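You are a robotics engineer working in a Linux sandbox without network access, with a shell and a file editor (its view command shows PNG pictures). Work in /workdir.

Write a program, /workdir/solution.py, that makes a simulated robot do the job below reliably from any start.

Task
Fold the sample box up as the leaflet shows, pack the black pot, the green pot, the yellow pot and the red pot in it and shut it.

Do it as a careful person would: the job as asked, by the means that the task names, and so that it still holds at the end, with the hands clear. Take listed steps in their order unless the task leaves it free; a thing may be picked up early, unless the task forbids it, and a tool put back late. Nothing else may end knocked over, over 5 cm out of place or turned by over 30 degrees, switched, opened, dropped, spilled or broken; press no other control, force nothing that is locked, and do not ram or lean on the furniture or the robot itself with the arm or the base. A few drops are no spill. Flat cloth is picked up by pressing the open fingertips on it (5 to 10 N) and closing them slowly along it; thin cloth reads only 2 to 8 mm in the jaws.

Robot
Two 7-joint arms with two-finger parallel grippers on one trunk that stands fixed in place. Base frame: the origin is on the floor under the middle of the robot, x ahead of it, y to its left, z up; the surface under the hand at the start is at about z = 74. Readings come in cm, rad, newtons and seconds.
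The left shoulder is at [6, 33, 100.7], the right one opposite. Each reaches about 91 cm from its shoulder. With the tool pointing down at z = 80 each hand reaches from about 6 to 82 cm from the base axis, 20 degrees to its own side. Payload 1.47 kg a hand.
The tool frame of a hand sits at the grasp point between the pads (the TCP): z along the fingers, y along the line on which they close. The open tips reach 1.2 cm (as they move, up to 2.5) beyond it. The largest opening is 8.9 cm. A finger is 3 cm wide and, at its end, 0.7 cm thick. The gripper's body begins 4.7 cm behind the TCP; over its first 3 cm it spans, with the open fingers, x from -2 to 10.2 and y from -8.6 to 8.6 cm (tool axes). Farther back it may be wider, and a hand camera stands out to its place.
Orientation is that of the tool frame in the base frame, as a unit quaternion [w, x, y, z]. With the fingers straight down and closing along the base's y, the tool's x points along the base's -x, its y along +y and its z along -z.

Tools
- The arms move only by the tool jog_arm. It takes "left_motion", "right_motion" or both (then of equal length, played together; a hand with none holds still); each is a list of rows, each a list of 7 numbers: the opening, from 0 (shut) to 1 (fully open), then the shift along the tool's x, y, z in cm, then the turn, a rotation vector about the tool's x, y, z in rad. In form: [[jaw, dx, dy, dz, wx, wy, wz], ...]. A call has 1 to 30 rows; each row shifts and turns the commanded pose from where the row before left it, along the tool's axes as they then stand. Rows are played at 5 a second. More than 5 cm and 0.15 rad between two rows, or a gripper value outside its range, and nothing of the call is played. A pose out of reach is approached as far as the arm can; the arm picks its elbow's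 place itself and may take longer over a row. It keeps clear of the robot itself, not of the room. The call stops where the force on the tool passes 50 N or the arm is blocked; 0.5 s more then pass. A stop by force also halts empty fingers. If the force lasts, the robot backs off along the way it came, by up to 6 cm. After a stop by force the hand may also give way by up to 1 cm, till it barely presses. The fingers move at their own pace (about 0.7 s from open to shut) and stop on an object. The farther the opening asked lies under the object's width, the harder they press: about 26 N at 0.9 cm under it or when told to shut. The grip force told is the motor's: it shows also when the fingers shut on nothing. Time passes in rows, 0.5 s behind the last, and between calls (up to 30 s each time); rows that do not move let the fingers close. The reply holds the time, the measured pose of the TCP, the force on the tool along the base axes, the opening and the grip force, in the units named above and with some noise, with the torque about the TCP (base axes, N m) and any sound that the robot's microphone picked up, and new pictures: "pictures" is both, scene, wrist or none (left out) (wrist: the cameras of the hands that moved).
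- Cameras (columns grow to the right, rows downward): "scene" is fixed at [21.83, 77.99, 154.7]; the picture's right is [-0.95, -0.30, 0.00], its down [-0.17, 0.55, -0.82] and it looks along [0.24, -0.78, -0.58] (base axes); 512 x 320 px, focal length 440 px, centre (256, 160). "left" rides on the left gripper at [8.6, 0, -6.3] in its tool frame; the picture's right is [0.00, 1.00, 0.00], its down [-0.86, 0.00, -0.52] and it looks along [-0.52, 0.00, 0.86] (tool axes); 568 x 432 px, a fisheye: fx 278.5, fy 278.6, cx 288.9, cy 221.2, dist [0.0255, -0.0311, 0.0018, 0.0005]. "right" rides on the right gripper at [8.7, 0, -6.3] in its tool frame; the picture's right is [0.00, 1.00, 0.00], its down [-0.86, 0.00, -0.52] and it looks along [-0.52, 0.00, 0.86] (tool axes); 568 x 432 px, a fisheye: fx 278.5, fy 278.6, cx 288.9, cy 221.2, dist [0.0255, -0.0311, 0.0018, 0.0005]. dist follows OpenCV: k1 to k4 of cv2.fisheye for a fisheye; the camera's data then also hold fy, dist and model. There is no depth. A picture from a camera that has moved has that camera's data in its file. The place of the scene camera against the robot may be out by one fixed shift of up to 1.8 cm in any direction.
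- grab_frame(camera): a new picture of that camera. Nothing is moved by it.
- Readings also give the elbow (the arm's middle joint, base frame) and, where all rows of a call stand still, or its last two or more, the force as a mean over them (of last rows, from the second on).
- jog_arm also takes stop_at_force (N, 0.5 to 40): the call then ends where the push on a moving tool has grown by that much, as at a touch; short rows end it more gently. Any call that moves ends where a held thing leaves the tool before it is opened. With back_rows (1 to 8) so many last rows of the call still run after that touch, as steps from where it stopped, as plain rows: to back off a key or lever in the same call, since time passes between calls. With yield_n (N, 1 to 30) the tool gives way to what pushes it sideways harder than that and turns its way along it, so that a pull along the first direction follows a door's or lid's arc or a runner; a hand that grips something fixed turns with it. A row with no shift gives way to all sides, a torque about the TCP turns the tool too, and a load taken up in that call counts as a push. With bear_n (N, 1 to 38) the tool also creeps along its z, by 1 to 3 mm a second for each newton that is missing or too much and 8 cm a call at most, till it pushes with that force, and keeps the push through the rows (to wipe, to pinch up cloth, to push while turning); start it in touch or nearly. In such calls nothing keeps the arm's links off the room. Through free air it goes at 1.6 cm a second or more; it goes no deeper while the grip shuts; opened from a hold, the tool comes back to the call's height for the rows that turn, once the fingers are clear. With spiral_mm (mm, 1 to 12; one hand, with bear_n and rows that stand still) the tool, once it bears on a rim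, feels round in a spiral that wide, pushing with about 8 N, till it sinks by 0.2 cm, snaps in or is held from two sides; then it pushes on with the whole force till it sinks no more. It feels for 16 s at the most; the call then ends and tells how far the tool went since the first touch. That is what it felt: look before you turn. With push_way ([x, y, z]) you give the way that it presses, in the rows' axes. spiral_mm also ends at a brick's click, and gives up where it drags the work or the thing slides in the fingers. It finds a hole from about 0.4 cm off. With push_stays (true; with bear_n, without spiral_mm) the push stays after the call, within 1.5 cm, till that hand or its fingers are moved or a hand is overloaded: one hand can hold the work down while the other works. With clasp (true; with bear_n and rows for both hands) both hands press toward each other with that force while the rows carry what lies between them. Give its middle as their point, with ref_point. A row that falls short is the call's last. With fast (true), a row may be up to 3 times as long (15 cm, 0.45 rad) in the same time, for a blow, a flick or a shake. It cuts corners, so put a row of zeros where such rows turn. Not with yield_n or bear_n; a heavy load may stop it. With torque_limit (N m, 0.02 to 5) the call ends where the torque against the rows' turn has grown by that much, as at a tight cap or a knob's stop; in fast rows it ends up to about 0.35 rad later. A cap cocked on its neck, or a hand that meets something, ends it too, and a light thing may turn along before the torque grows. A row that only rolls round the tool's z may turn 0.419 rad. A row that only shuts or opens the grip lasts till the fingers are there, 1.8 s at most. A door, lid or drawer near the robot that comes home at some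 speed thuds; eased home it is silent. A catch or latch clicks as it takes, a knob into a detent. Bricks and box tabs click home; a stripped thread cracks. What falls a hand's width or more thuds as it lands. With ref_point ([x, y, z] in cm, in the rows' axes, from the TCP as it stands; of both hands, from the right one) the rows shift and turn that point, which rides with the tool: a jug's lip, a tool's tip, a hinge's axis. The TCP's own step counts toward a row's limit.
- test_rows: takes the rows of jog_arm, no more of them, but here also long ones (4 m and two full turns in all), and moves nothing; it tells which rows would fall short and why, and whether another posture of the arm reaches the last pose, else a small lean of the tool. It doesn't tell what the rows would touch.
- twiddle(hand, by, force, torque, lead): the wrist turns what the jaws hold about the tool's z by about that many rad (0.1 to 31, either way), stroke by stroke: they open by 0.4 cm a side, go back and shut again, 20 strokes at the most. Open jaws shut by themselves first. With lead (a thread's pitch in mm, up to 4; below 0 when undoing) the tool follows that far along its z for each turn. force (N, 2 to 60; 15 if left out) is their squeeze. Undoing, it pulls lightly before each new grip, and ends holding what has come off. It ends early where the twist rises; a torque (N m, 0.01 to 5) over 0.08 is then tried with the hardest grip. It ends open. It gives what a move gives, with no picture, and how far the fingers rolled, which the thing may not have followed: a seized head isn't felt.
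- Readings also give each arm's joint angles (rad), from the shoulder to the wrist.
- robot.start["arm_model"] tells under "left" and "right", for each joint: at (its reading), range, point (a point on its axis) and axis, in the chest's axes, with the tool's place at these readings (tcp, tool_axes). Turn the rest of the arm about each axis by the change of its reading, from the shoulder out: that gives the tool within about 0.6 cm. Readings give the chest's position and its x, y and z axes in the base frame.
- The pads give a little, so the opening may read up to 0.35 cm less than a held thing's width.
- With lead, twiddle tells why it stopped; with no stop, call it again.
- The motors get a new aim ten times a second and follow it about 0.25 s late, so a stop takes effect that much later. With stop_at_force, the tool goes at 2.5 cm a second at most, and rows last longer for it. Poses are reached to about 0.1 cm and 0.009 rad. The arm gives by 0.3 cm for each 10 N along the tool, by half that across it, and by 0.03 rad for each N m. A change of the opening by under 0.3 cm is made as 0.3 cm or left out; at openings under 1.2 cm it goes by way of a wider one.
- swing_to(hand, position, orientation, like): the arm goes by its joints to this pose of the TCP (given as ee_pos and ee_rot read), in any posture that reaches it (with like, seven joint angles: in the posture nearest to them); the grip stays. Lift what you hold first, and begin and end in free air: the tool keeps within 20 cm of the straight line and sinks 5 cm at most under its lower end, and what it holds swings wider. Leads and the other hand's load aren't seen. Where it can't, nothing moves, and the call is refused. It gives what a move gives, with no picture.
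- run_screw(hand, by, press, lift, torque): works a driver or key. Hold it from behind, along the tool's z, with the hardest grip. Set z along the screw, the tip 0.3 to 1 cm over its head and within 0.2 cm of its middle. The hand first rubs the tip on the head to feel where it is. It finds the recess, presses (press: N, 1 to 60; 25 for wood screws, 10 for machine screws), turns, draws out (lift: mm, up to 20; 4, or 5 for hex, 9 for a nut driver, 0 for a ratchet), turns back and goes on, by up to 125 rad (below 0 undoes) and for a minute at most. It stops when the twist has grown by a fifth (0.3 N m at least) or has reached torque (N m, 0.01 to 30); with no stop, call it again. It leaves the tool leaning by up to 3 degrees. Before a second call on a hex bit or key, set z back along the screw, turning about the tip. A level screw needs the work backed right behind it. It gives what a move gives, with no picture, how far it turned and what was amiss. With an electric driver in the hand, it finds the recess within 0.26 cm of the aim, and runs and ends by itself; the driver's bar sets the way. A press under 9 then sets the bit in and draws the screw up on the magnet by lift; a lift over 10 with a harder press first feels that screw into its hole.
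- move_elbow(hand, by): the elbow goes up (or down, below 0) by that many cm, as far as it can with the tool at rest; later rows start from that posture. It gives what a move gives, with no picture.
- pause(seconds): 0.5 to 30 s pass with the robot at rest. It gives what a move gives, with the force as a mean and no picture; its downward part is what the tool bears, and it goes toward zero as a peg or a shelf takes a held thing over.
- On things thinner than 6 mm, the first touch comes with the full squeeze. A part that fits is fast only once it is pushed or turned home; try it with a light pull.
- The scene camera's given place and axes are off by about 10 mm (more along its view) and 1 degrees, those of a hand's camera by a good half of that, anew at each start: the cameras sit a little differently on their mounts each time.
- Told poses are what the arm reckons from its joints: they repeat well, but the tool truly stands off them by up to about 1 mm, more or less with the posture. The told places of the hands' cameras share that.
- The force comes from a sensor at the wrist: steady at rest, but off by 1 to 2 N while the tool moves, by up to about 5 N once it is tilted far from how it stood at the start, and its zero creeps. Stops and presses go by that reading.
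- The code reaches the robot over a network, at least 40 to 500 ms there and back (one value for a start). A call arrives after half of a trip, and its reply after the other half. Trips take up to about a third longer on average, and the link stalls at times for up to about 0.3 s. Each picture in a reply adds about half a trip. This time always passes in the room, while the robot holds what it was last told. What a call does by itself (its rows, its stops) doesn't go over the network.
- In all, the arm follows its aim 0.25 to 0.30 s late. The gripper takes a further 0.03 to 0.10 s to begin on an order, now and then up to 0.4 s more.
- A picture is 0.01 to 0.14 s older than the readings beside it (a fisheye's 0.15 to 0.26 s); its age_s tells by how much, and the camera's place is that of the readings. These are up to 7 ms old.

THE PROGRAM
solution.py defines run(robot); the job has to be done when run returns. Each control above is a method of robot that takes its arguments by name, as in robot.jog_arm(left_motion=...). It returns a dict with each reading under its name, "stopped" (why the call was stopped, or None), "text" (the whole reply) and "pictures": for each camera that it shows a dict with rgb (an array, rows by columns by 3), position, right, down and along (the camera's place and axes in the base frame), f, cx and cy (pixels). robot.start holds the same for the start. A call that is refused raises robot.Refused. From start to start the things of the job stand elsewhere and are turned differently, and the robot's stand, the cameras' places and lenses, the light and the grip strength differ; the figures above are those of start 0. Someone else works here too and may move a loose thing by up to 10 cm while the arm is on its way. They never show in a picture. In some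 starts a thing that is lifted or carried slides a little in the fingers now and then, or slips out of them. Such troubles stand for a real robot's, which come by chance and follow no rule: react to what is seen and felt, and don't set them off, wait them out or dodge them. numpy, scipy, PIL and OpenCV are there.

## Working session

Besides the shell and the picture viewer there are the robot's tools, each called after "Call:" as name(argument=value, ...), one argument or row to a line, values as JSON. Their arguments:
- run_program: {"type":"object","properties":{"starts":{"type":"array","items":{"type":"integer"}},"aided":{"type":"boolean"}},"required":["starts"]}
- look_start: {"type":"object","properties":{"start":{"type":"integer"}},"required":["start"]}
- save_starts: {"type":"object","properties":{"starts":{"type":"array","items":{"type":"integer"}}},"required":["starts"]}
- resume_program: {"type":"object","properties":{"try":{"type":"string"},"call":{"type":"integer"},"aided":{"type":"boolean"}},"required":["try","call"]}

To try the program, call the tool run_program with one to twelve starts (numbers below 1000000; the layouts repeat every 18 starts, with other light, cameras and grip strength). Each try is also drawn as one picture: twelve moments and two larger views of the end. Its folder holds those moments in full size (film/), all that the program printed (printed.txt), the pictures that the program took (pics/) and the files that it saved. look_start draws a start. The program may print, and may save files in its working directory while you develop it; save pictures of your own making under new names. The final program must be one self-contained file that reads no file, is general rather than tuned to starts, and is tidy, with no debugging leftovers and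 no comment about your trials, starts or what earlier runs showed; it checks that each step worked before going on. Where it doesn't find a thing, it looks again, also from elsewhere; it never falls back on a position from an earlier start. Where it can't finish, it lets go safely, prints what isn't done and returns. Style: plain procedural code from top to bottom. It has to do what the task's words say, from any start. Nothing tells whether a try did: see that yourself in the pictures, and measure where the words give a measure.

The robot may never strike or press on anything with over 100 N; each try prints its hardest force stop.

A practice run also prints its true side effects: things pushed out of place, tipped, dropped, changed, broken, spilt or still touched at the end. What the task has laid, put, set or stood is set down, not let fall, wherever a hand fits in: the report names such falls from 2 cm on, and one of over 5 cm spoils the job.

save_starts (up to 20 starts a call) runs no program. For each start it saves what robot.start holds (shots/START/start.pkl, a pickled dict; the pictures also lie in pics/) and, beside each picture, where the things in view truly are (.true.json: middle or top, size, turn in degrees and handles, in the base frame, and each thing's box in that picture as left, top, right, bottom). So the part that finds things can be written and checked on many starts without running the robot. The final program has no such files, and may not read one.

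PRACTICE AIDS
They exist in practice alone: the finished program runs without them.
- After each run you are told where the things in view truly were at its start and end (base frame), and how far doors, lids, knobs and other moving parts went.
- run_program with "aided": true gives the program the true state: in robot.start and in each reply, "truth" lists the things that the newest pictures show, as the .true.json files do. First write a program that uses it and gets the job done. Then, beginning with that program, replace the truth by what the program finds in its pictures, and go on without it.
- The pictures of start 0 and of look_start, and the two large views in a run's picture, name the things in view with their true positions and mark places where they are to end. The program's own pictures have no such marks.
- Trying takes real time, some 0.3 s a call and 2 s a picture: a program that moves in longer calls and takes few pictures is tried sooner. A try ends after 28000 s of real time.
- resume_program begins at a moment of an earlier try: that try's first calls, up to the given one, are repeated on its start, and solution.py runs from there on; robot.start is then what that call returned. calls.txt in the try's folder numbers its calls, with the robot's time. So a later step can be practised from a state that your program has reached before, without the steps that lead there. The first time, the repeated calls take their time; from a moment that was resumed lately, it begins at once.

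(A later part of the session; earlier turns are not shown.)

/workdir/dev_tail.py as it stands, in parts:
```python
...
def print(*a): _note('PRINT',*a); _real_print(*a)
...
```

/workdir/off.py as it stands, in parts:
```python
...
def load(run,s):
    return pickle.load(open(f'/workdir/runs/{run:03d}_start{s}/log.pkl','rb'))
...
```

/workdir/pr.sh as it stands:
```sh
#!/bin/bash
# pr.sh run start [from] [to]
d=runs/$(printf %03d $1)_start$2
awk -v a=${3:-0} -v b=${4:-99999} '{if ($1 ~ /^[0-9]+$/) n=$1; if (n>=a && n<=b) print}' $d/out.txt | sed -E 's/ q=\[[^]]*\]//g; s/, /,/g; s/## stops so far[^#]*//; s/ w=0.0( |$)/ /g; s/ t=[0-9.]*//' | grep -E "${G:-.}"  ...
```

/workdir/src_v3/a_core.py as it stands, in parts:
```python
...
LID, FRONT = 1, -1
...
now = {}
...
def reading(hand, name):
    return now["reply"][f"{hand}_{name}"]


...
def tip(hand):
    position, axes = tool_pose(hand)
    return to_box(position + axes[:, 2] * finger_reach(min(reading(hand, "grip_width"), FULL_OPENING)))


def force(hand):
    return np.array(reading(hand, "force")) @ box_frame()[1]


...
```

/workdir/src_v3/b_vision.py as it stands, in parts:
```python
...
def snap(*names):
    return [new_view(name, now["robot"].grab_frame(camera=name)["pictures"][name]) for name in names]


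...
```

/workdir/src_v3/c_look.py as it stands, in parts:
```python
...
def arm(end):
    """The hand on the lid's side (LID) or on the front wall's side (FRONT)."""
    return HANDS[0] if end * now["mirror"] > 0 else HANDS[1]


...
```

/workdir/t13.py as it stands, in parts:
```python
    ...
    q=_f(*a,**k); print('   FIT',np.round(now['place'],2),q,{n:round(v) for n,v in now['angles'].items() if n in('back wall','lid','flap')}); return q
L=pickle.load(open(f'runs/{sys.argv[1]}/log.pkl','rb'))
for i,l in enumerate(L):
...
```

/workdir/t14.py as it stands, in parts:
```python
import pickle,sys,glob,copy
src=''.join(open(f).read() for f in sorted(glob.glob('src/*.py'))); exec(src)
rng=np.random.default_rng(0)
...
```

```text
truly, at the start (base frame, cm): sample box middle [44.7, -10.9, 74.1], turned 10.0 degrees; black pot middle [58.7, -27.6, 75.2], turned -53.0 degrees; sample box inside top [44.7, -10.7, 74.3], turned 10.0 degrees; green pot middle [63.7, -5.5, 75.2], turned -119.0 degrees; yellow pot middle [67.7, -15.5, 75.2], turned -81.0 degrees; red pot middle [63.7, 9.7, 75.2], turned 36.0 degrees; sample box inner wall middle [47.8, -27.6, 74.1], turned to -0.0 degrees (shut 90.0, open 0.0); sample box wall top middle [47.3, -24.8, 74.1], turned to -0.0 degrees (shut 90.0, open 0.0); sample box front wall middle [46.7, -22.0, 74.1], turned to -0.0 degrees (shut 90.0, open 0.0); sample box right lid wing middle [50.2, 12.7, 74.1], turned to 0.0 degrees (shut 90.0, open 0.0); sample box right back ear middle [53.2, 2.0, 74.1], turned to 0.0 degrees (shut 90.0, open 0.0); sample box left front ear middle [36.2, -23.9, 74.1], turned to -0.0 degrees (shut 90.0, open 0.0); sample box lid middle [40.8, 10.7, 74.1], turned to 0.0 degrees (shut 90.0, open 0.0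); sample box back wall middle [42.7, 0.1, 74.1], turned to -0.0 degrees (shut 90.0, open 0.0); sample box right front ear middle [57.3, -20.1, 74.1], turned to -0.0 degrees (shut 90.0, open 0.0); sample box lid flap middle [38.9, 20.7, 74.1], turned to 0.0 degrees (shut 90.0, open 0.0)
truly, at the end (base frame, cm): sample box middle [44.6, -6.6, 74.2], turned 1.0 degrees; black pot middle [58.7, -27.6, 75.2], turned -53.0 degrees; sample box inside top [44.6, -6.4, 74.3], turned 1.0 degrees; green pot middle [63.7, -5.5, 75.2], turned -119.0 degrees; yellow pot middle [67.7, -15.5, 75.2], turned -81.0 degrees; red pot middle [63.7, 9.7, 75.2], turned 36.0 degrees; sample box inner wall middle [44.8, -17.2, 80.7], turned to 70.9 degrees (shut 90.0, open 0.0); sample box wall top middle [44.8, -18.6, 78.5], turned to 5.6 degrees (shut 90.0, open 0.0); sample box left front ear middle [39.4, -14.9, 76.9], turned to 91.4 degrees (shut 90.0, open 0.0); sample box front wall middle [44.8, -16.8, 76.2], turned to 51.8 degrees (shut 90.0, open 0.0); sample box left side middle [36.3, -6.7, 76.7], turned to 86.9 degrees (shut 90.0, open 0.0); sample box left lid wing middle [34.6, 15.5, 74.2], turned to 0.1 degrees (shut 90.0, open 0.0); sample box right front ear middle [50.1, -14.7, 76.8], turned to 91.4 degrees (shut 90.0, open 0.0); sample box lid middle [44.3, 15.4, 74.1], turned to 0.0 degrees (shut 90.0, open 0.0); sample box left back ear middle [39.0, 1.6, 76.8], turned to 90.9 degrees (shut 90.0, open 0.0); sample box back wall middle [44.4, 4.7, 74.2], turned to -0.0 degrees (shut 90.0, open 0.0)
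truly, parts that move: sample box inner wall turns from 90 (shut) to 0 (open) degrees: -0 at the start, -0.5 to 121.6 on the way, 70.9 at the end; sample box wall top turns from 90 (shut) to 0 (open) degrees: -0 at the start, -23.9 to 88.2 on the way, 5.6 at the end; sample box front wall turns from 90 (shut) to 0 (open) degrees: -0 at the start, -0.2 to 90.6 on the way, 51.8 at the end; sample box right lid wing turns from 90 (shut) to 0 (open) degrees: 0 at the start, 0 to 0.3 on the way, 0.3 at the end; sample box right back ear turns from 90 (shut) to 0 (open) degrees: 0 at the start, -27.2 to 162.6 on the way, 90.5 at the end; sample box left front ear turns from 90 (shut) to 0 (open) degrees: -0 at the start, -24.5 to 163.2 on the way, 91.4 at the end; sample box lid turns from 90 (shut) to 0 (open) degrees: 0 at the start, -0.3 to 0 on the way, 0 at the end; sample box back wall turns from 90 (shut) to 0 (open) degrees: -0 at the start, -0 to 0.7 on the way, -0 at the end
fold_front: a pose was out of reach
fold_front: a pose was out of reach
fold_front: the tabs did not click home
fold_front: a pose was out of reach
fold_front: a pose was out of reach
Gave up: could not fold the front wall, inner wall
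Not done: fold walls, fold lid, pack pots, shut box

start 96: the program ran to its end; ended at 985 s after 390 calls; force stops 0; side effects: none; picture: runs/054_start96/film.png
truly, at the start (base frame, cm): sample box middle [43.3, 0.1, 74.1], turned 0.0 degrees; black pot middle [64.6, 12.4, 75.2], turned 44.0 degrees; sample box inside top [43.3, 0.3, 74.3], turned 0.0 degrees; green pot middle [66.7, -5.2, 75.2], turned 45.0 degrees; yellow pot middle [63.0, -26.1, 75.2], turned 1.0 degrees; red pot middle [66.8, -14.3, 75.2], turned 59.0 degrees; sample box lid middle [43.4, 22.0, 74.1], turned to 0.0 degrees (shut 90.0, open 0.0); sample box inner wall middle [43.3, -16.9, 74.1], turned to -0.0 degrees (shut 90.0, open 0.0); sample box back wall middle [43.3, 11.3, 74.1], turned to -0.0 degrees (shut 90.0, open 0.0); sample box wall top middle [43.3, -14.0, 74.1], turned to -0.0 degrees (shut 90.0, open 0.0); sample box left lid wing middle [33.7, 22.4, 74.1], turned to 0.0 degrees (shut 90.0, open 0.0); sample box right lid wing middle [53.1, 22.3, 74.1], turned to 0.0 degrees (shut 90.0, open 0.0); sample box left back ear middle [32.6, 11.3, 74.1], turned to 0.0 degrees (shut 90.0, open 0.0); sample box front wall middle [43.3, -11.1, 74.1], turned to -0.0 degrees (shut 90.0, open 0.0); sample box left front ear middle [32.6, -11.1, 74.1], turned to -0.0 degrees (shut 90.0, open 0.0); sample box right back ear middle [54.0, 11.2, 74.1], turned to 0.0 degrees (shut 90.0, open 0.0)
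truly, at the end (base frame, cm): sample box inside top [43.9, -0.1, 74.3], turned 0.0 degrees; sample box wall top middle [43.8, -8.6, 79.3], turned to 87.6 degrees (shut 90.0, open 0.0); sample box front wall middle [43.8, -8.9, 76.7], turned to 89.4 degrees (shut 90.0, open 0.0); sample box inner wall middle [43.8, -8.2, 76.8], turned to 91.6 degrees (shut 90.0, open 0.0); sample box lid flap middle [43.8, -7.8, 76.5], turned to 86.8 degrees (shut 90.0, open 0.0); sample box lid middle [43.9, 0.3, 78.9], turned to 93.2 degrees (shut 90.0, open 0.0); sample box left lid wing middle [36.2, 0.1, 76.9], turned to 91.8 degrees (shut 90.0, open 0.0); sample box left side middle [35.7, -0.2, 76.7], turned to 89.6 degrees (shut 90.0, open 0.0); sample box right lid wing middle [51.4, 0.1, 76.9], turned to 93.7 degrees (shut 90.0, open 0.0); sample box right side middle [52.0, -0.3, 76.7], turned to 89.5 degrees (shut 90.0, open 0.0); sample box back wall middle [43.9, 8.5, 76.7], turned to 89.0 degrees (shut 90.0, open 0.0)
truly, parts that move: sample box lid turns from 90 (shut) to 0 (open) degrees: 0 at the start, -0.3 to 93.2 on the way, 93.2 at the end; sample box inner wall turns from 90 (shut) to 0 (open) degrees: -0 at the start, -0.5 to 130.4 on the way, 91.6 at the end; sample box back wall turns from 90 (shut) to 0 (open) degrees: -0 at the start, -0.9 to 90.5 on the way, 89 at the end; sample box wall top turns from 90 (shut) to 0 (open) degrees: -0 at the start, -16 to 89.4 on the way, 87.6 at the end; sample box left lid wing turns from 90 (shut) to 0 (open) degrees: 0 at the start, -0.1 to 159.1 on the way, 91.8 at the end; sample box right lid wing turns from 90 (shut) to 0 (open) degrees: 0 at the start, 0 to 162.3 on the way, 93.7 at the end; sample box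 left back ear turns from 90 (shut) to 0 (open) degrees: 0 at the start, -22 to 163.8 on the way, 91.3 at the end; sample box front wall turns from 90 (shut) to 0 (open) degrees: -0 at the start, -0 to 90.5 on the way, 89.4 at the end
fold_front: a pose was out of reach
fold_front: the tabs did not click home
The box is folded, packed and shut.

start 116: the program ran to its end; ended at 897 s after 359 calls; force stops 0; side effects: none; picture: runs/054_start116/film.png
truly, at the start (base frame, cm): sample box middle [53.3, -1.5, 74.1], turned -5.0 degrees; black pot middle [71.9, 27.8, 75.2], turned 73.0 degrees; sample box inside top [53.3, -1.4, 74.3], turned -5.0 degrees; green pot middle [72.4, 18.6, 75.2], turned 83.0 degrees; yellow pot middle [70.5, 11.5, 75.2], turned -153.0 degrees; red pot middle [72.0, -6.2, 75.2], turned 126.0 degrees; sample box left front ear middle [41.7, -11.8, 74.1], turned to -0.0 degrees (shut 90.0, open 0.0); sample box wall top middle [52.1, -15.6, 74.1], turned to -0.0 degrees (shut 90.0, open 0.0); sample box inner wall middle [51.8, -18.4, 74.1], turned to -0.0 degrees (shut 90.0, open 0.0); sample box front wall middle [52.3, -12.7, 74.1], turned to -0.0 degrees (shut 90.0, open 0.0); sample box left side middle [42.6, -0.6, 74.1], turned to -0.0 degrees (shut 90.0, open 0.0); sample box left lid wing middle [45.5, 21.5, 74.1], turned to 0.0 degrees (shut 90.0, open 0.0); sample box left back ear middle [43.6, 10.5, 74.1], turned to 0.0 degrees (shut 90.0, open 0.0); sample box right front ear middle [63.0, -13.7, 74.1], turned to -0.0 degrees (shut 90.0, open 0.0); sample box lid middle [55.2, 20.3, 74.1], turned to 0.0 degrees (shut 90.0, open 0.0); sample box back wall middle [54.2, 9.7, 74.1], turned to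 -0.0 degrees (shut 90.0, open 0.0)
truly, at the end (base frame, cm): sample box inside top [48.6, -5.4, 74.3], turned -1.0 degrees; sample box wall top middle [48.5, -13.9, 79.3], turned to 89.7 degrees (shut 90.0, open 0.0); sample box front wall middle [48.5, -14.2, 76.7], turned to 89.4 degrees (shut 90.0, open 0.0); sample box inner wall middle [48.5, -13.5, 76.7], turned to 89.5 degrees (shut 90.0, open 0.0); sample box lid flap middle [48.5, -13.1, 76.5], turned to 87.0 degrees (shut 90.0, open 0.0); sample box lid middle [48.6, -5.0, 78.9], turned to 93.0 degrees (shut 90.0, open 0.0); sample box left lid wing middle [41.0, -5.1, 76.9], turned to 92.2 degrees (shut 90.0, open 0.0); sample box left side middle [40.4, -5.5, 76.7], turned to 89.5 degrees (shut 90.0, open 0.0); sample box right lid wing middle [56.1, -5.3, 76.9], turned to 94.2 degrees (shut 90.0, open 0.0); sample box right side middle [56.8, -5.6, 76.7], turned to 89.5 degrees (shut 90.0, open 0.0); sample box back wall middle [48.7, 3.2, 76.7], turned to 89.3 degrees (shut 90.0, open 0.0)
truly, parts that move: sample box left front ear turns from 90 (shut) to 0 (open) degrees: -0 at the start, -24.4 to 164.2 on the way, 89.6 at the end; sample box wall top turns from 90 (shut) to 0 (open) degrees: -0 at the start, -0.4 to 90.2 on the way, 89.7 at the end; sample box inner wall turns from 90 (shut) to 0 (open) degrees: -0 at the start, -0 to 107.8 on the way, 89.5 at the end; sample box front wall turns from 90 (shut) to 0 (open) degrees: -0 at the start, -0.2 to 90.6 on the way, 89.4 at the end; sample box left side turns from 90 (shut) to 0 (open) degrees: -0 at the start, -0.1 to 144.9 on the way, 89.5 at the end; sample box left lid wing turns from 90 (shut) to 0 (open) degrees: 0 at the start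, -0.1 to 160.4 on the way, 92.2 at the end; sample box left back ear turns from 90 (shut) to 0 (open) degrees: 0 at the start, -24.4 to 162.5 on the way, 90.6 at the end; sample box right front ear turns from 90 (shut) to 0 (open) degrees: -0 at the start, -27.9 to 164.6 on the way, 89.6 at the end
The box is folded, packed and shut.

start 136: the program ran to its end; ended at 841 s after 350 calls; force stops 0; side effects: none; picture: runs/054_start136/film.png
truly, at the start (base frame, cm): sample box middle [44.6, 6.8, 74.1], turned -15.0 degrees; black pot middle [67.5, 26.3, 75.2], turned -176.0 degrees; sample box inside top [44.7, 7.0, 74.3], turned -15.0 degrees; green pot middle [66.8, 17.1, 75.2], turned -130.0 degrees; yellow pot middle [66.2, -0.7, 75.2], turned 104.0 degrees; red pot middle [65.8, -12.4, 75.2], turned 87.0 degrees; sample box wall top middle [41.0, -6.8, 74.1], turned to -0.0 degrees (shut 90.0, open 0.0); sample box inner wall middle [40.2, -9.5, 74.1], turned to -0.0 degrees (shut 90.0, open 0.0); sample box front wall middle [41.7, -4.0, 74.1], turned to -0.0 degrees (shut 90.0, open 0.0); sample box right front ear middle [52.0, -6.8, 74.1], turned to -0.0 degrees (shut 90.0, open 0.0); sample box lid middle [50.4, 28.0, 74.1], turned to 0.0 degrees (shut 90.0, open 0.0); sample box left lid wing middle [41.1, 30.8, 74.1], turned to 0.0 degrees (shut 90.0, open 0.0); sample box lid flap middle [53.0, 37.9, 74.1], turned to 0.0 degrees (shut 90.0, open 0.0); sample box left front ear middle [31.4, -1.2, 74.1], turned to -0.0 degrees (shut 90.0, open 0.0); sample box right side middle [55.0, 4.0, 74.1], turned to -0.0 degrees (shut 90.0, open 0.0); sample box right lid wing middle [59.8, 25.8, 74.1], turned to 0.0 degrees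 (shut 90.0, open 0.0)
truly, at the end (base frame, cm): sample box inside top [44.1, -5.6, 74.3], turned 0.0 degrees; sample box wall top middle [44.1, -14.1, 79.3], turned to 85.2 degrees (shut 90.0, open 0.0); sample box inner wall middle [44.1, -13.8, 76.8], turned to 94.0 degrees (shut 90.0, open 0.0); sample box front wall middle [44.1, -14.5, 76.7], turned to 89.5 degrees (shut 90.0, open 0.0); sample box lid flap middle [44.1, -13.4, 76.5], turned to 88.2 degrees (shut 90.0, open 0.0); sample box lid middle [44.1, -5.3, 78.9], turned to 92.0 degrees (shut 90.0, open 0.0); sample box left lid wing middle [36.4, -5.6, 76.9], turned to 90.9 degrees (shut 90.0, open 0.0); sample box left side middle [35.9, -5.8, 76.7], turned to 89.5 degrees (shut 90.0, open 0.0); sample box right lid wing middle [51.7, -5.6, 76.9], turned to 93.5 degrees (shut 90.0, open 0.0); sample box right side middle [52.3, -5.8, 76.7], turned to 89.5 degrees (shut 90.0, open 0.0); sample box back wall middle [44.1, 2.9, 76.7], turned to 90.3 degrees (shut 90.0, open 0.0)
truly, parts that move: sample box wall top turns from 90 (shut) to 0 (open) degrees: -0 at the start, -0 to 87.1 on the way, 85.2 at the end; sample box inner wall turns from 90 (shut) to 0 (open) degrees: -0 at the start, -0 to 130.8 on the way, 94 at the end; sample box front wall turns from 90 (shut) to 0 (open) degrees: -0 at the start, -0.1 to 90.5 on the way, 89.5 at the end; sample box right front ear turns from 90 (shut) to 0 (open) degrees: -0 at the start, -27 to 164.5 on the way, 89.6 at the end; sample box lid turns from 90 (shut) to 0 (open) degrees: 0 at the start, -0.5 to 92 on the way, 92 at the end; sample box left lid wing turns from 90 (shut) to 0 (open) degrees: 0 at the start, -0.1 to 158.8 on the way,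 90.9 at the end; sample box lid flap turns from 90 (shut) to 0 (open) degrees: 0 at the start, 0 to 123.9 on the way, 88.2 at the end; sample box left front ear turns from 90 (shut) to 0 (open) degrees: -0 at the start, -21.6 to 160.8 on the way, 89.6 at the end
pack_pot: the black pot was not caught
The box is folded, packed and shut.

start 155: the program ran to its end; ended at 1059 s after 392 calls; force stops 0; side effects: none; picture: runs/054_start155/film.png
truly, at the start (base frame, cm): sample box middle [42.7, -3.5, 74.1], turned 27.0 degrees; black pot middle [63.3, -2.4, 75.2], turned 151.0 degrees; sample box inside top [42.6, -3.3, 74.3], turned 27.0 degrees; green pot middle [56.6, 14.0, 75.2], turned 57.0 degrees; yellow pot middle [59.6, 5.0, 75.2], turned 19.0 degrees; red pot middle [56.8, -26.5, 75.2], turned -71.0 degrees; sample box right lid wing middle [41.3, 20.8, 74.1], turned to 0.0 degrees (shut 90.0, open 0.0); sample box right back ear middle [47.2, 11.3, 74.1], turned to 0.0 degrees (shut 90.0, open 0.0); sample box lid middle [32.8, 16.1, 74.1], turned to 0.0 degrees (shut 90.0, open 0.0); sample box back wall middle [37.6, 6.6, 74.1], turned to -0.0 degrees (shut 90.0, open 0.0); sample box lid flap middle [28.2, 25.3, 74.1], turned to 0.0 degrees (shut 90.0, open 0.0); sample box right side middle [52.2, 1.4, 74.1], turned to -0.0 degrees (shut 90.0, open 0.0); sample box left front ear middle [38.2, -18.3, 74.1], turned to -0.0 degrees (shut 90.0, open 0.0); sample box wall top middle [49.0, -16.1, 74.1], turned to -0.0 degrees (shut 90.0, open 0.0); sample box front wall middle [47.7, -13.5, 74.1], turned to -0.0 degrees (shut 90.0, open 0.0); sample box inner wall middle [50.3, -18.6, 74.1], turned to -0.0 degrees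 (shut 90.0, open 0.0)
truly, at the end (base frame, cm): sample box inside top [39.0, -5.5, 74.3], turned 0.0 degrees; sample box wall top middle [39.0, -14.1, 79.3], turned to 86.9 degrees (shut 90.0, open 0.0); sample box front wall middle [39.0, -14.4, 76.7], turned to 89.4 degrees (shut 90.0, open 0.0); sample box inner wall middle [39.0, -13.7, 76.8], turned to 92.2 degrees (shut 90.0, open 0.0); sample box lid flap middle [39.0, -13.3, 76.6], turned to 87.1 degrees (shut 90.0, open 0.0); sample box lid middle [39.1, -5.1, 79.0], turned to 92.9 degrees (shut 90.0, open 0.0); sample box left lid wing middle [31.4, -5.3, 77.0], turned to 91.9 degrees (shut 90.0, open 0.0); sample box left side middle [30.9, -5.7, 76.7], turned to 89.5 degrees (shut 90.0, open 0.0); sample box right lid wing middle [46.6, -5.4, 77.0], turned to 94.3 degrees (shut 90.0, open 0.0); sample box right side middle [47.2, -5.8, 76.7], turned to 89.5 degrees (shut 90.0, open 0.0); sample box back wall middle [39.1, 3.0, 76.7], turned to 88.9 degrees (shut 90.0, open 0.0)
truly, parts that move: sample box right lid wing turns from 90 (shut) to 0 (open) degrees: 0 at the start, 0 to 162.8 on the way, 94.3 at the end; sample box right back ear turns from 90 (shut) to 0 (open) degrees: 0 at the start, -23.4 to 162.5 on the way, 91.2 at the end; sample box lid turns from 90 (shut) to 0 (open) degrees: 0 at the start, -0.4 to 92.9 on the way, 92.9 at the end; sample box back wall turns from 90 (shut) to 0 (open) degrees: -0 at the start, -0.9 to 90.5 on the way, 88.9 at the end; sample box lid flap turns from 90 (shut) to 0 (open) degrees: 0 at the start, 0 to 121.8 on the way, 87.1 at the end; sample box right side turns from 90 (shut) to 0 (open) degrees: -0 at the start, -0 to 144.5 on the way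, 89.5 at the end; sample box left front ear turns from 90 (shut) to 0 (open) degrees: -0 at the start, -22.1 to 163.7 on the way, 89.6 at the end; sample box wall top turns from 90 (shut) to 0 (open) degrees: -0 at the start, -0.2 to 88.5 on the way, 86.9 at the end
fold_flap: the panel's edge was not felt
The box is folded, packed and shut.

start 174: the program ran to its end; ended at 746 s after 311 calls; force stops 0; side effects: none; picture: runs/054_start174/film.png
truly, at the start (base frame, cm): sample box middle [39.5, -10.8, 74.1], turned -15.0 degrees; black pot middle [61.7, 2.3, 75.2], turned -49.0 degrees; sample box inside top [39.6, -10.6, 74.3], turned -15.0 degrees; green pot middle [59.2, 19.3, 75.2], turned -84.0 degrees; yellow pot middle [63.2, -13.3, 75.2], turned -148.0 degrees; red pot middle [58.0, -23.8, 75.2], turned -73.0 degrees; sample box lid middle [45.2, 10.4, 74.1], turned to 0.0 degrees (shut 90.0, open 0.0); sample box left lid wing middle [35.9, 13.2, 74.1], turned to 0.0 degrees (shut 90.0, open 0.0); sample box lid flap middle [47.8, 20.3, 74.1], turned to 0.0 degrees (shut 90.0, open 0.0); sample box right lid wing middle [54.6, 8.2, 74.1], turned to 0.0 degrees (shut 90.0, open 0.0); sample box back wall middle [42.4, 0.1, 74.1], turned to -0.0 degrees (shut 90.0, open 0.0); sample box front wall middle [36.6, -21.6, 74.1], turned to -0.0 degrees (shut 90.0, open 0.0); sample box wall top middle [35.9, -24.4, 74.1], turned to -0.0 degrees (shut 90.0, open 0.0); sample box left back ear middle [32.1, 2.8, 74.1], turned to 0.0 degrees (shut 90.0, open 0.0); sample box right front ear middle [46.9, -24.4, 74.1], turned to -0.0 degrees (shut 90.0, open 0.0); sample box inner wall middle [35.1, -27.2, 74.1], turned to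 -0.0 degrees (shut 90.0, open 0.0)
truly, at the end (base frame, cm): sample box middle [40.2, -6.8, 74.1], turned 1.0 degrees; black pot middle [61.7, 2.3, 75.2], turned -49.0 degrees; sample box inside top [40.2, -6.6, 74.3], turned 1.0 degrees; green pot middle [59.2, 19.3, 75.2], turned -84.0 degrees; yellow pot middle [63.2, -13.3, 75.2], turned -148.0 degrees; red pot middle [58.0, -23.8, 75.2], turned -73.0 degrees; sample box inner wall middle [40.4, -16.9, 80.4], turned to 71.5 degrees (shut 90.0, open 0.0); sample box wall top middle [40.5, -18.7, 78.5], turned to 16.2 degrees (shut 90.0, open 0.0); sample box left front ear middle [35.0, -15.3, 76.9], turned to 88.4 degrees (shut 90.0, open 0.0); sample box front wall middle [40.4, -17.0, 76.2], turned to 51.9 degrees (shut 90.0, open 0.0); sample box left side middle [31.9, -7.0, 76.7], turned to 86.7 degrees (shut 90.0, open 0.0); sample box left lid wing middle [30.0, 15.3, 74.2], turned to 0.1 degrees (shut 90.0, open 0.0); sample box right front ear middle [45.7, -15.0, 76.8], turned to 89.1 degrees (shut 90.0, open 0.0); sample box left back ear middle [34.6, 1.3, 76.9], turned to 91.9 degrees (shut 90.0, open 0.0); sample box lid middle [39.7, 15.1, 74.2], turned to -0.1 degrees (shut 90.0, open 0.0); sample box back wall middle [40.0, 4.4, 74.2], turned to 0.1 degrees (shut 90.0, open 0.0)
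truly, parts that move: sample box lid turns from 90 (shut) to 0 (open) degrees: 0 at the start, -0.2 to 0.1 on the way, -0.1 at the end; sample box left lid wing turns from 90 (shut) to 0 (open) degrees: 0 at the start, 0 to 0.1 on the way, 0.1 at the end; sample box lid flap turns from 90 (shut) to 0 (open) degrees: 0 at the start, 0 to 0 on the way, 0 at the end; sample box right lid wing turns from 90 (shut) to 0 (open) degrees: 0 at the start, 0 to 0 on the way, 0 at the end; sample box back wall turns from 90 (shut) to 0 (open) degrees: -0 at the start, -2.1 to 0.6 on the way, 0.1 at the end; sample box front wall turns from 90 (shut) to 0 (open) degrees: -0 at the start, -0.2 to 90.5 on the way, 51.9 at the end; sample box wall top turns from 90 (shut) to 0 (open) degrees: -0 at the start, -22.3 to 91.5 on the way, 16.2 at the end; sample box left back ear turns from 90 (shut) to 0 (open) degrees: 0 at the start, -23.2 to 164.7 on the way, 91.9 at the end
fold_front: the tabs did not click home
fold_front: a pose was out of reach
fold_front: the tabs did not click home
fold_front: the tabs did not click home
fold_front: a pose was out of reach
Gave up: could not fold the front wall, inner wall
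Not done: fold walls, fold lid, pack pots, shut box

start 194: the program ran to its end; ended at 854 s after 360 calls; force stops 0; side effects: none; picture: runs/054_start194/film.png
truly, at the start (base frame, cm): sample box middle [50.5, -0.4, 74.1], turned 39.0 degrees; black pot middle [69.9, 11.7, 75.2], turned -139.0 degrees; sample box inside top [50.4, -0.3, 74.3], turned 39.0 degrees; green pot middle [70.6, 4.1, 75.2], turned 155.0 degrees; yellow pot middle [74.0, -8.3, 75.2], turned 20.0 degrees; red pot middle [71.5, -14.5, 75.2], turned -86.0 degrees; sample box right lid wing middle [44.1, 23.0, 74.1], turned to 0.0 degrees (shut 90.0, open 0.0); sample box lid middle [36.7, 16.7, 74.1], turned to -0.0 degrees (shut 90.0, open 0.0); sample box back wall middle [43.4, 8.4, 74.1], turned to -0.0 degrees (shut 90.0, open 0.0); sample box right back ear middle [51.8, 15.0, 74.1], turned to 0.0 degrees (shut 90.0, open 0.0); sample box lid flap middle [30.3, 24.7, 74.1], turned to -0.0 degrees (shut 90.0, open 0.0); sample box left front ear middle [49.2, -15.9, 74.1], turned to -0.0 degrees (shut 90.0, open 0.0); sample box left lid wing middle [29.0, 10.9, 74.1], turned to 0.0 degrees (shut 90.0, open 0.0); sample box left back ear middle [35.1, 1.6, 74.1], turned to 0.0 degrees (shut 90.0, open 0.0); sample box left side middle [42.1, -7.1, 74.1], turned to 0.0 degrees (shut 90.0, open 0.0); sample box right side middle [58.8, 6.3, 74.1], turned to -0.0 degrees (shut 90.0, open 0.0)
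truly, at the end (base frame, cm): sample box inside top [49.1, -5.6, 74.3], turned 0.0 degrees; sample box wall top middle [49.1, -14.1, 79.3], turned to 88.9 degrees (shut 90.0, open 0.0); sample box lid flap middle [49.1, -13.3, 77.2], turned to 87.4 degrees (shut 90.0, open 0.0); sample box front wall middle [49.1, -14.5, 76.7], turned to 89.4 degrees (shut 90.0, open 0.0); sample box inner wall middle [49.1, -13.7, 76.7], turned to 90.3 degrees (shut 90.0, open 0.0); sample box lid middle [49.1, -5.1, 79.3], turned to 92.2 degrees (shut 90.0, open 0.0); sample box left lid wing middle [41.5, -5.4, 77.3], turned to 91.8 degrees (shut 90.0, open 0.0); sample box left side middle [40.9, -5.8, 76.7], turned to 89.5 degrees (shut 90.0, open 0.0); sample box right lid wing middle [56.6, -5.4, 77.3], turned to 94.4 degrees (shut 90.0, open 0.0); sample box right side middle [57.3, -5.8, 76.7], turned to 89.5 degrees (shut 90.0, open 0.0); sample box back wall middle [49.1, 3.0, 76.7], turned to 87.6 degrees (shut 90.0, open 0.0)
truly, parts that move: sample box right lid wing turns from 90 (shut) to 0 (open) degrees: 0 at the start, 0 to 164.2 on the way, 94.4 at the end; sample box lid turns from 90 (shut) to 0 (open) degrees: -0 at the start, -0.2 to 92.2 on the way, 92.2 at the end; sample box back wall turns from 90 (shut) to 0 (open) degrees: -0 at the start, -1.1 to 90.5 on the way, 87.6 at the end; sample box right back ear turns from 90 (shut) to 0 (open) degrees: 0 at the start, -27.4 to 163.4 on the way, 91 at the end; sample box lid flap turns from 90 (shut) to 0 (open) degrees: -0 at the start, -0 to 127.5 on the way, 87.4 at the end; sample box left front ear turns from 90 (shut) to 0 (open) degrees: -0 at the start, -23.8 to 164.1 on the way, 89.6 at the end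; sample box left lid wing turns from 90 (shut) to 0 (open) degrees: 0 at the start, -0.1 to 159.8 on the way, 91.8 at the end; sample box left back ear turns from 90 (shut) to 0 (open) degrees: 0 at the start, -23.7 to 163 on the way, 90.8 at the end
pack_pot: the black pot was not caught
The box is folded, packed and shut.

start 214: the program ran to its end; ended at 844 s after 359 calls; force stops 0; side effects: none; picture: runs/054_start214/film.png
truly, at the start (base frame, cm): sample box middle [50.8, -6.3, 74.1], turned 13.0 degrees; black pot middle [65.7, 23.7, 75.2], turned -81.0 degrees; sample box inside top [50.7, -6.1, 74.3], turned 13.0 degrees; green pot middle [69.6, 4.1, 75.2], turned -91.0 degrees; yellow pot middle [73.1, -9.9, 75.2], turned -38.0 degrees; red pot middle [76.0, -18.0, 75.2], turned -143.0 degrees; sample box lid middle [45.7, 15.1, 74.1], turned to 0.0 degrees (shut 90.0, open 0.0); sample box left lid wing middle [36.2, 13.1, 74.1], turned to 0.0 degrees (shut 90.0, open 0.0); sample box lid flap middle [43.3, 25.0, 74.1], turned to 0.0 degrees (shut 90.0, open 0.0); sample box back wall middle [48.2, 4.7, 74.1], turned to -0.0 degrees (shut 90.0, open 0.0); sample box right lid wing middle [55.0, 17.6, 74.1], turned to 0.0 degrees (shut 90.0, open 0.0); sample box left front ear middle [43.0, -19.7, 74.1], turned to -0.0 degrees (shut 90.0, open 0.0); sample box left back ear middle [37.8, 2.1, 74.1], turned to 0.0 degrees (shut 90.0, open 0.0); sample box right back ear middle [58.6, 7.1, 74.1], turned to 0.0 degrees (shut 90.0, open 0.0); sample box left side middle [40.3, -8.7, 74.1], turned to -0.0 degrees (shut 90.0, open 0.0); sample box wall top middle [54.0, -20.0, 74.1], turned to -0.0 degrees (shut 90.0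, open 0.0)
truly, at the end (base frame, cm): sample box inside top [49.0, -7.7, 74.3], turned -1.0 degrees; sample box wall top middle [48.9, -16.2, 79.3], turned to 87.0 degrees (shut 90.0, open 0.0); sample box front wall middle [48.9, -16.5, 76.7], turned to 89.4 degrees (shut 90.0, open 0.0); sample box inner wall middle [48.9, -15.8, 76.8], turned to 92.2 degrees (shut 90.0, open 0.0); sample box lid flap middle [48.9, -15.4, 76.6], turned to 86.7 degrees (shut 90.0, open 0.0); sample box lid middle [49.0, -7.3, 79.0], turned to 93.2 degrees (shut 90.0, open 0.0); sample box left lid wing middle [41.3, -7.4, 77.0], turned to 90.3 degrees (shut 90.0, open 0.0); sample box left side middle [40.8, -7.8, 76.7], turned to 89.5 degrees (shut 90.0, open 0.0); sample box right lid wing middle [56.6, -7.6, 77.0], turned to 93.6 degrees (shut 90.0, open 0.0); sample box right side middle [57.2, -7.9, 76.7], turned to 89.5 degrees (shut 90.0, open 0.0); sample box back wall middle [49.1, 0.9, 76.7], turned to 88.7 degrees (shut 90.0, open 0.0)
truly, parts that move: sample box lid turns from 90 (shut) to 0 (open) degrees: 0 at the start, -0.5 to 93.2 on the way, 93.2 at the end; sample box left lid wing turns from 90 (shut) to 0 (open) degrees: 0 at the start, -0.1 to 157.4 on the way, 90.3 at the end; sample box lid flap turns from 90 (shut) to 0 (open) degrees: 0 at the start, 0 to 119.2 on the way, 86.7 at the end; sample box back wall turns from 90 (shut) to 0 (open) degrees: -0 at the start, -1 to 90.5 on the way, 88.7 at the end; sample box right lid wing turns from 90 (shut) to 0 (open) degrees: 0 at the start, 0 to 163.1 on the way, 93.6 at the end; sample box left front ear turns from 90 (shut) to 0 (open) degrees: -0 at the start, -24.5 to 166 on the way, 89.6 at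 the end; sample box left back ear turns from 90 (shut) to 0 (open) degrees: 0 at the start, -24.5 to 162.7 on the way, 90.5 at the end; sample box right back ear turns from 90 (shut) to 0 (open) degrees: 0 at the start, -26.7 to 162.6 on the way, 90.4 at the end
pack_pot: the red pot was not caught
The box is folded, packed and shut.

start 233: the program ran to its end; ended at 836 s after 359 calls; force stops 0; side effects: none; picture: runs/054_start233/film.png
truly, at the start (base frame, cm): sample box middle [44.5, -11.1, 74.1], turned 153.0 degrees; black pot middle [51.6, 14.6, 75.2], turned -137.0 degrees; sample box inside top [44.4, -11.2, 74.3], turned 153.0 degrees; green pot middle [66.6, -2.3, 75.2], turned 9.0 degrees; yellow pot middle [47.0, 28.6, 75.2], turned 152.0 degrees; red pot middle [65.7, -13.6, 75.2], turned 30.0 degrees; sample box right front ear middle [40.0, 3.8, 74.1], turned to -0.0 degrees (shut 90.0, open 0.0); sample box inner wall middle [52.1, 4.1, 74.1], turned to -0.0 degrees (shut 90.0, open 0.0); sample box right side middle [34.9, -6.3, 74.1], turned to -0.0 degrees (shut 90.0, open 0.0); sample box right back ear middle [30.0, -16.3, 74.1], turned to 0.0 degrees (shut 90.0, open 0.0); sample box back wall middle [39.5, -21.1, 74.1], turned to -0.0 degrees (shut 90.0, open 0.0); sample box wall top middle [50.8, 1.5, 74.1], turned to -0.0 degrees (shut 90.0, open 0.0); sample box front wall middle [49.6, -1.0, 74.1], turned to -0.0 degrees (shut 90.0, open 0.0); sample box right lid wing middle [25.9, -26.6, 74.1], turned to 0.0 degrees (shut 90.0, open 0.0); sample box left side middle [54.1, -15.9, 74.1], turned to -0.0 degrees (shut 90.0, open 0.0); sample box lid middle [34.7, -30.7, 74.1], turned to 0.0 degrees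 (shut 90.0, open 0.0)
truly, at the end (base frame, cm): sample box inside top [39.3, 5.8, 74.3], turned -179.0 degrees; sample box wall top middle [39.3, 14.3, 79.3], turned to 86.2 degrees (shut 90.0, open 0.0); sample box front wall middle [39.3, 14.6, 76.7], turned to 89.5 degrees (shut 90.0, open 0.0); sample box inner wall middle [39.3, 13.9, 76.8], turned to 93.0 degrees (shut 90.0, open 0.0); sample box lid flap middle [39.3, 13.5, 76.6], turned to 86.9 degrees (shut 90.0, open 0.0); sample box lid middle [39.3, 5.3, 79.0], turned to 93.1 degrees (shut 90.0, open 0.0); sample box right lid wing middle [31.7, 5.5, 77.0], turned to 91.8 degrees (shut 90.0, open 0.0); sample box right side middle [31.2, 5.9, 76.7], turned to 89.5 degrees (shut 90.0, open 0.0); sample box left lid wing middle [46.9, 5.7, 77.0], turned to 93.7 degrees (shut 90.0, open 0.0); sample box left side middle [47.5, 6.0, 76.7], turned to 89.5 degrees (shut 90.0, open 0.0); sample box back wall middle [39.4, -2.8, 76.7], turned to 88.9 degrees (shut 90.0, open 0.0)
truly, parts that move: sample box right front ear turns from 90 (shut) to 0 (open) degrees: -0 at the start, -22.1 to 164.1 on the way, 89.6 at the end; sample box inner wall turns from 90 (shut) to 0 (open) degrees: -0 at the start, -0 to 132.1 on the way, 93 at the end; sample box right side turns from 90 (shut) to 0 (open) degrees: -0 at the start, -0.1 to 144.1 on the way, 89.5 at the end; sample box right back ear turns from 90 (shut) to 0 (open) degrees: 0 at the start, -22.1 to 164.6 on the way, 91.6 at the end; sample box back wall turns from 90 (shut) to 0 (open) degrees: -0 at the start, -0.9 to 90.5 on the way, 88.9 at the end; sample box wall top turns from 90 (shut) to 0 (open) degrees: -0 at the start, -0 to 87.7 on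 the way, 86.2 at the end; sample box front wall turns from 90 (shut) to 0 (open) degrees: -0 at the start, -0 to 90.5 on the way, 89.5 at the end; sample box right lid wing turns from 90 (shut) to 0 (open) degrees: 0 at the start, -0.1 to 159.9 on the way, 91.8 at the end
The box is folded, packed and shut.
```

```bash
cd /workdir; cat > fr.sh <<'E'
#!/bin/bash
# fr.sh run start nlines : front wall calls, compact
G="roll_front|lock_front|PRINT|TRUE.*fw=" W=400 ./pr.sh $1 $2 $4 $5 | sed -E 's/ (sR|sL|eRB|eLB)=[0-9-]+//g; s/(fold_front|roll_front|lock_front|work|look)\.//g; s/ e=\[[^]]*\]//g; s/STOP stopped in row ([0-9]+) \([a-z ]*\): the held.*/HELD r\1/' | awk '!/TRUE/ || $0!~prev {print} /TRUE/{prev=$4 " " $5 " " $6}' | cut -c1-${WW:-170} | head -$3
E
chmod +x fr.sh; echo 77; ./fr.sh 54 77 16; echo 174; ./fr.sh 54 174 14
```

```text
77
148 come_down.travel | r tip=[4.01,-18.06,10.01] F=[0.1,-0.1,-0.3] w=7.47
149 come_down.move | r tip=[4.02,-18.01,5.19] F=[0.0,0.0,-0.3] w=7.47
150 squeeze | r tip=[4.03,-10.07,5.77] F=[0.4,-0.3,2.0] w=7.44
151 squeeze | r tip=[3.98,-7.05,4.91] F=[0.4,-1.5,3.4] w=4.4
152 squeeze | r tip=[4.0,-7.19,3.52] F=[-1.2,-2.1,3.9] w=3.81
153 squeeze | r tip=[3.98,-7.53,3.01] F=[-1.3,1.3,1.7] w=2.74
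154 squeeze | r tip=[4.01,-7.89,2.85] F=[-2.5,2.8,4.6] w=1.81
155 squeeze | r tip=[4.01,-7.92,2.86] F=[-3.5,1.9,6.0] w=1.7
156 move | l tip=[-4.45,0.31,7.94] F=[0.3,-1.5,1.3] ## left hand out of reach,approached as far as the arm can: row 5 (row 5: the arm would meet the other arm; short by 0
PRINT fold_front: a pose was out of reach
170 come_down.travel | r tip=[4.0,-18.1,10.09] F=[0.1,-0.1,0.0] w=7.47
171 come_down.move | r tip=[4.01,-18.13,5.3] F=[-0.1,-0.3,-0.1] w=7.47
172 squeeze | r tip=[3.95,-10.11,5.77] F=[0.1,0.0,-0.6] w=7.36
173 squeeze | r tip=[3.98,-8.01,5.23] F=[-7.9,-12.9,11.0] w=5.55
174 squeeze | r tip=[4.02,-7.86,3.56] F=[-3.1,-9.4,3.7] w=5.03
175 squeeze | r tip=[4.03,-7.38,3.19] F=[1.2,3.8,-0.8] w=4.88
174
135 come_down.travel | r tip=[4.02,-18.06,10.04] F=[0.9,-0.5,2.5] w=7.49
136 come_down.move | r tip=[4.04,-17.99,5.18] F=[1.2,-0.6,2.5] w=7.49
137 squeeze | r tip=[4.0,-10.03,5.83] F=[2.0,-1.4,3.9] w=7.4
138 squeeze | r tip=[3.99,-7.06,4.9] F=[0.9,-2.1,5.6] w=4.36
139 squeeze | r tip=[4.03,-7.05,3.56] F=[0.7,-1.3,6.4] w=3.96
140 squeeze | r tip=[4.0,-7.52,3.04] F=[1.2,-0.1,3.6] w=2.68
141 squeeze | r tip=[4.01,-7.87,2.97] F=[-1.1,4.3,4.7] w=1.8
142 squeeze | r tip=[4.0,-7.91,2.98] F=[0.7,3.5,3.7] w=1.76
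143 move | l tip=[-5.17,-8.33,7.49] F=[0.1,0.6,-0.4] 
144 move | l tip=[-5.17,-8.32,6.22] F=[-0.4,0.4,0.0] 
145 press.move | l tip=[-5.23,-8.12,5.41] F=[-0.4,2.8,14.6] 
146 press.move | l tip=[-5.23,-8.12,5.39] F=[-0.8,3.6,24.3] 
147 squeeze | r tip=[4.03,-8.05,2.97] F=[1.9,-1.0,0.5] w=1.73
148 squeeze | r tip=[4.03,-8.06,2.97] F=[1.8,-1.4,0.7] w=1.67
```

```bash
cd /workdir && cat > fr.py <<'E'
import pickle,sys,glob,numpy as np
# per start: grip width + true fw/wt/iw after each squeeze call of the first front attempt
for d in [x for r in sys.argv[1:] for x in sorted(glob.glob(f'runs/{int(r):03d}_start*'))]:
    L=pickle.load(open(d+'/log.pkl','rb')); out=[]; seen=False
    for l in L:
        t=l['tag']
        if 'roll_front' in t or 'lock_front' in t:
            seen=True
            if 'squeeze' not in t or l['r']['stopped']: continue
            h='right' if l['now']['mirror']>0 else 'left'
            T={x['name'][11:]:x for x in l['r'].get('truth') or []}
            g=lambda n:f"{T[n]['now']:.0f}" if n in T else '?'
            out.append(f"{l['r'][h+'_grip_width']:.2f}({g('front wall')},{g('wall top')},{g('inner wall')})")
        elif seen and 'squeeze' not in t and 'press' not in t: break
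    print(d[5:].replace('_start',':'),' '.join(out[1:6]))
E
python fr.py 47 48 54
```

```text
047:1 
047:11 
047:13 
047:17 
047:3 
047:5 
048:13 4.44(90,11,83) 3.96(90,11,110) 2.69(90,10,136) 1.84(90,28,132) 1.45(90,40,128)
048:15 4.35(90,12,82) 3.95(90,11,107) 2.73(90,11,129) 1.68(90,37,125) 1.25(90,48,124)
048:3 4.37(90,10,85) 3.89(90,11,110) 2.60(90,11,132) 1.64(90,36,127) 1.24(90,47,125)
048:4 4.42(90,12,84) 4.00(90,11,108) 2.53(90,10,134) 1.73(90,34,128) 1.28(90,46,125)
048:7 4.45(90,12,85) 3.91(90,10,112) 2.56(90,10,134) 1.67(90,35,128) 1.27(90,46,125)
048:9 4.37(91,12,81) 3.84(90,11,108) 2.55(90,11,132) 1.65(90,37,127) 1.15(90,50,124)
054:116 4.44(91,43,46) 3.96(90,61,57) 2.66(88,71,74) 1.41(89,74,97) 0.96(90,72,108)
054:136 4.35(90,10,84) 3.94(90,11,108) 2.58(90,12,131) 1.63(90,37,127) 1.16(90,50,123)
054:155 4.44(90,12,85) 3.93(90,11,110) 2.60(90,11,132) 1.68(90,36,127) 1.16(90,50,124)
054:174 4.36(90,48,42) 3.96(90,70,46) 2.68(88,89,54) 1.80(89,92,70) 1.76(89,89,74)
054:18 4.40(90,40,51) 3.93(89,64,54) 2.60(88,81,65) 1.60(89,82,84) 1.39(89,75,95)
054:194 4.45(90,12,82) 3.81(90,11,108) 2.27(90,13,134) 1.68(90,33,129) 1.36(90,43,126)
054:214 4.39(90,11,81) 3.93(90,11,108) 2.61(90,9,134) 1.72(90,34,129) 1.39(90,43,126)
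054:233 4.37(90,11,82) 4.00(90,12,106) 2.55(90,11,132) 1.79(90,32,128) 1.27(90,46,125)
054:37 4.45(90,11,83) 3.94(90,11,108) 2.54(90,10,135) 1.72(90,32,130) 1.25(90,46,126)
054:56 4.39(90,9,85) 3.96(90,10,109) 2.64(90,10,132) 1.80(90,28,131) 1.44(90,40,128)
054:77 4.40(91,46,45) 3.81(88,70,51) 2.74(88,84,61) 1.81(89,88,75) 1.70(89,85,80)
054:96 4.35(90,12,81) 3.97(90,12,106) 2.64(90,11,130) 1.60(90,38,126) 1.15(90,49,124)
```

```bash
cd /workdir && cat > fr2.py <<'E'
import pickle,sys,glob,numpy as np
src=''.join(open(f).read() for f in sorted(glob.glob('src/*.py'))); exec(src)
# fr2.py rundir from to : one compact line per call
L=pickle.load(open(f'runs/{sys.argv[1]}/log.pkl','rb')); a,b=int(sys.argv[2]),int(sys.argv[3])
for l in L:
    if not a<=l['n']<=b or l['name']=='grab_frame': continue
    now.clear(); now.update(l['now']); now['reply']=l['r']
    T={x['name'][11:]:x for x in l['r'].get('truth') or []}
    g=lambda n:f"{T[n]['now']:.0f}" if n in T else '?'
    s=f"{l['n']} {'.'.join(l['tag'].split('.')[-2:])[-18:]} ({g('front wall')},{g('wall top')},{g('inner wall')})"
    for e,c in ((FRONT,'F'),(LID,'L')):
        h=arm(e)
        if h+'_motion' in l['kw']: s+=f" {c} {np.round(tip(h),1).tolist()} f={np.round(force(h)).astype(int).tolist()}".replace(', ',',')+(f" w={reading(h,'grip_width')}" if e==FRONT else '')
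    t=l['r']['text']
    print(s,'CLICK'*t.count('click'),'STOP' if l['r']['stopped'] else '',t[t.index('out of reach')+48:][:150] if 'out of reach' in t else '')
E
for s in 37 56 96 18; do n=$(grep -m1 "lock_front" runs/054_start$s/out.txt | cut -d' ' -f1); echo "== $s"; python fr2.py 054_start$s $n $((n+9)); done
```

```text
== 37
211 lock_front.squeeze (90,46,126) F [4.0,-8.0,2.7] f=[1,5,1] w=1.25   
212 lock_front.move (90,53,123) L [-5.0,-8.4,7.5] f=[0,0,0]   
213 lock_front.move (90,55,122) L [-5.0,-8.4,6.2] f=[0,0,0]   
214 press.move (90,58,120) L [-5.1,-8.4,5.7] f=[-3,3,19]   
215 press.move (90,62,117) L [-5.1,-8.4,5.6] f=[-2,3,25]   
216 lock_front.squeeze (89,76,94) F [4.0,-8.2,2.7] f=[-1,3,2] w=1.52   
217 lock_front.squeeze (89,74,98) F [4.0,-8.2,2.7] f=[-2,1,3] w=1.36   
218 press.move (89,73,99) L [-5.1,-8.4,5.5] f=[-1,2,18]   
219 press.move (89,73,99) L [-5.1,-8.4,5.5] f=[-2,2,29]   
220 lock_front.squeeze (89,73,99) F [4.0,-8.3,2.6] f=[1,2,0] w=1.4   
== 56
182 lock_front.squeeze (90,40,128) F [4.1,-7.9,2.8] f=[1,5,2] w=1.44   
183 lock_front.move (90,45,125) L [-5.1,-8.4,7.5] f=[0,0,0]   
184 lock_front.move (90,47,125) L [-5.1,-8.4,6.2] f=[0,0,0]   
185 press.move (90,50,123) L [-5.2,-8.3,5.8] f=[-4,3,20]   
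186 press.move (90,56,121) L [-5.2,-8.3,5.7] f=[-3,4,25]   
187 lock_front.squeeze (89,72,101) F [4.1,-8.3,2.7] f=[1,-1,0] w=1.32   
188 lock_front.squeeze (89,71,103) F [4.1,-8.3,2.7] f=[3,-2,0] w=1.27   
189 press.move (90,71,104) L [-5.2,-8.3,5.6] f=[-3,4,21]   
190 press.move (90,71,104) L [-5.2,-8.3,5.6] f=[-3,4,27]   
191 press.move (90,71,104) L [-5.2,-8.3,5.6] f=[-2,3,32]   
== 96
136 lock_front.squeeze (90,49,124) F [3.9,-8.1,2.8] f=[-1,2,2] w=1.15   
137 lock_front.move (90,54,122) L [-5.0,-0.9,8.1] f=[0,0,0]   row 6 (row 6: the arm would meet the other arm; short by 2.0 cm and 0.0 rad)
right_ee_pos: [47.95, -8.06, 79.2]
right_ee_rot: [0.001, 0.991, -0.002, -
138 attempt.let_go (90,56,121) L [-5.0,-0.8,8.1] f=[0,0,0]   row 1 (row 1: the arm would meet the other arm; short by 1.5 cm and 0.0 rad)
right_ee_pos: [47.97, -8.05, 79.21]
right_ee_rot: [0.001, 0.991, -0.002, 
139 attempt.let_go (84,36,96) F [4.1,-8.0,3.3] f=[-1,1,2] w=6.53   
140 attempt.let_go (52,28,73) F [4.0,-8.0,11.0] f=[-1,1,0] w=6.48   
141 to_lookouts.travel (52,28,73) F [-5.4,-10.0,19.0] f=[-1,1,0] w=0.0 L [-5.5,20.0,16.1] f=[0,0,0]   
142 to_lookouts.travel (52,28,73) L [-5.5,20.1,18.9] f=[1,0,0]   
145 come_down.travel (52,28,73) L [-0.0,2.6,9.1] f=[0,0,0]   
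== 18
186 lock_front.squeeze (89,75,95) F [4.0,-8.0,3.0] f=[-2,4,7] w=1.39   
187 lock_front.move (89,75,96) L [-5.2,-8.3,7.5] f=[0,0,0]   
188 lock_front.move (89,74,96) L [-5.1,-8.4,6.3] f=[0,0,0]   
189 press.move (89,74,97) L [-5.3,-8.2,5.4] f=[-1,2,12]   
190 press.move (89,74,97) L [-5.3,-8.2,5.4] f=[-1,2,23]   
191 press.move (89,74,97) L [-5.3,-8.2,5.4] f=[0,2,26]   
192 lock_front.squeeze (89,74,97) F [4.0,-8.1,3.0] f=[0,-1,1] w=1.36   
193 lock_front.squeeze (89,74,97) F [4.0,-8.1,3.0] f=[1,-1,0] w=1.36   
194 press.move (89,74,98) L [-5.3,-8.2,5.4] f=[0,2,14]   
195 press.move (89,74,98) L [-5.3,-8.2,5.4] f=[-1,2,26]   
```

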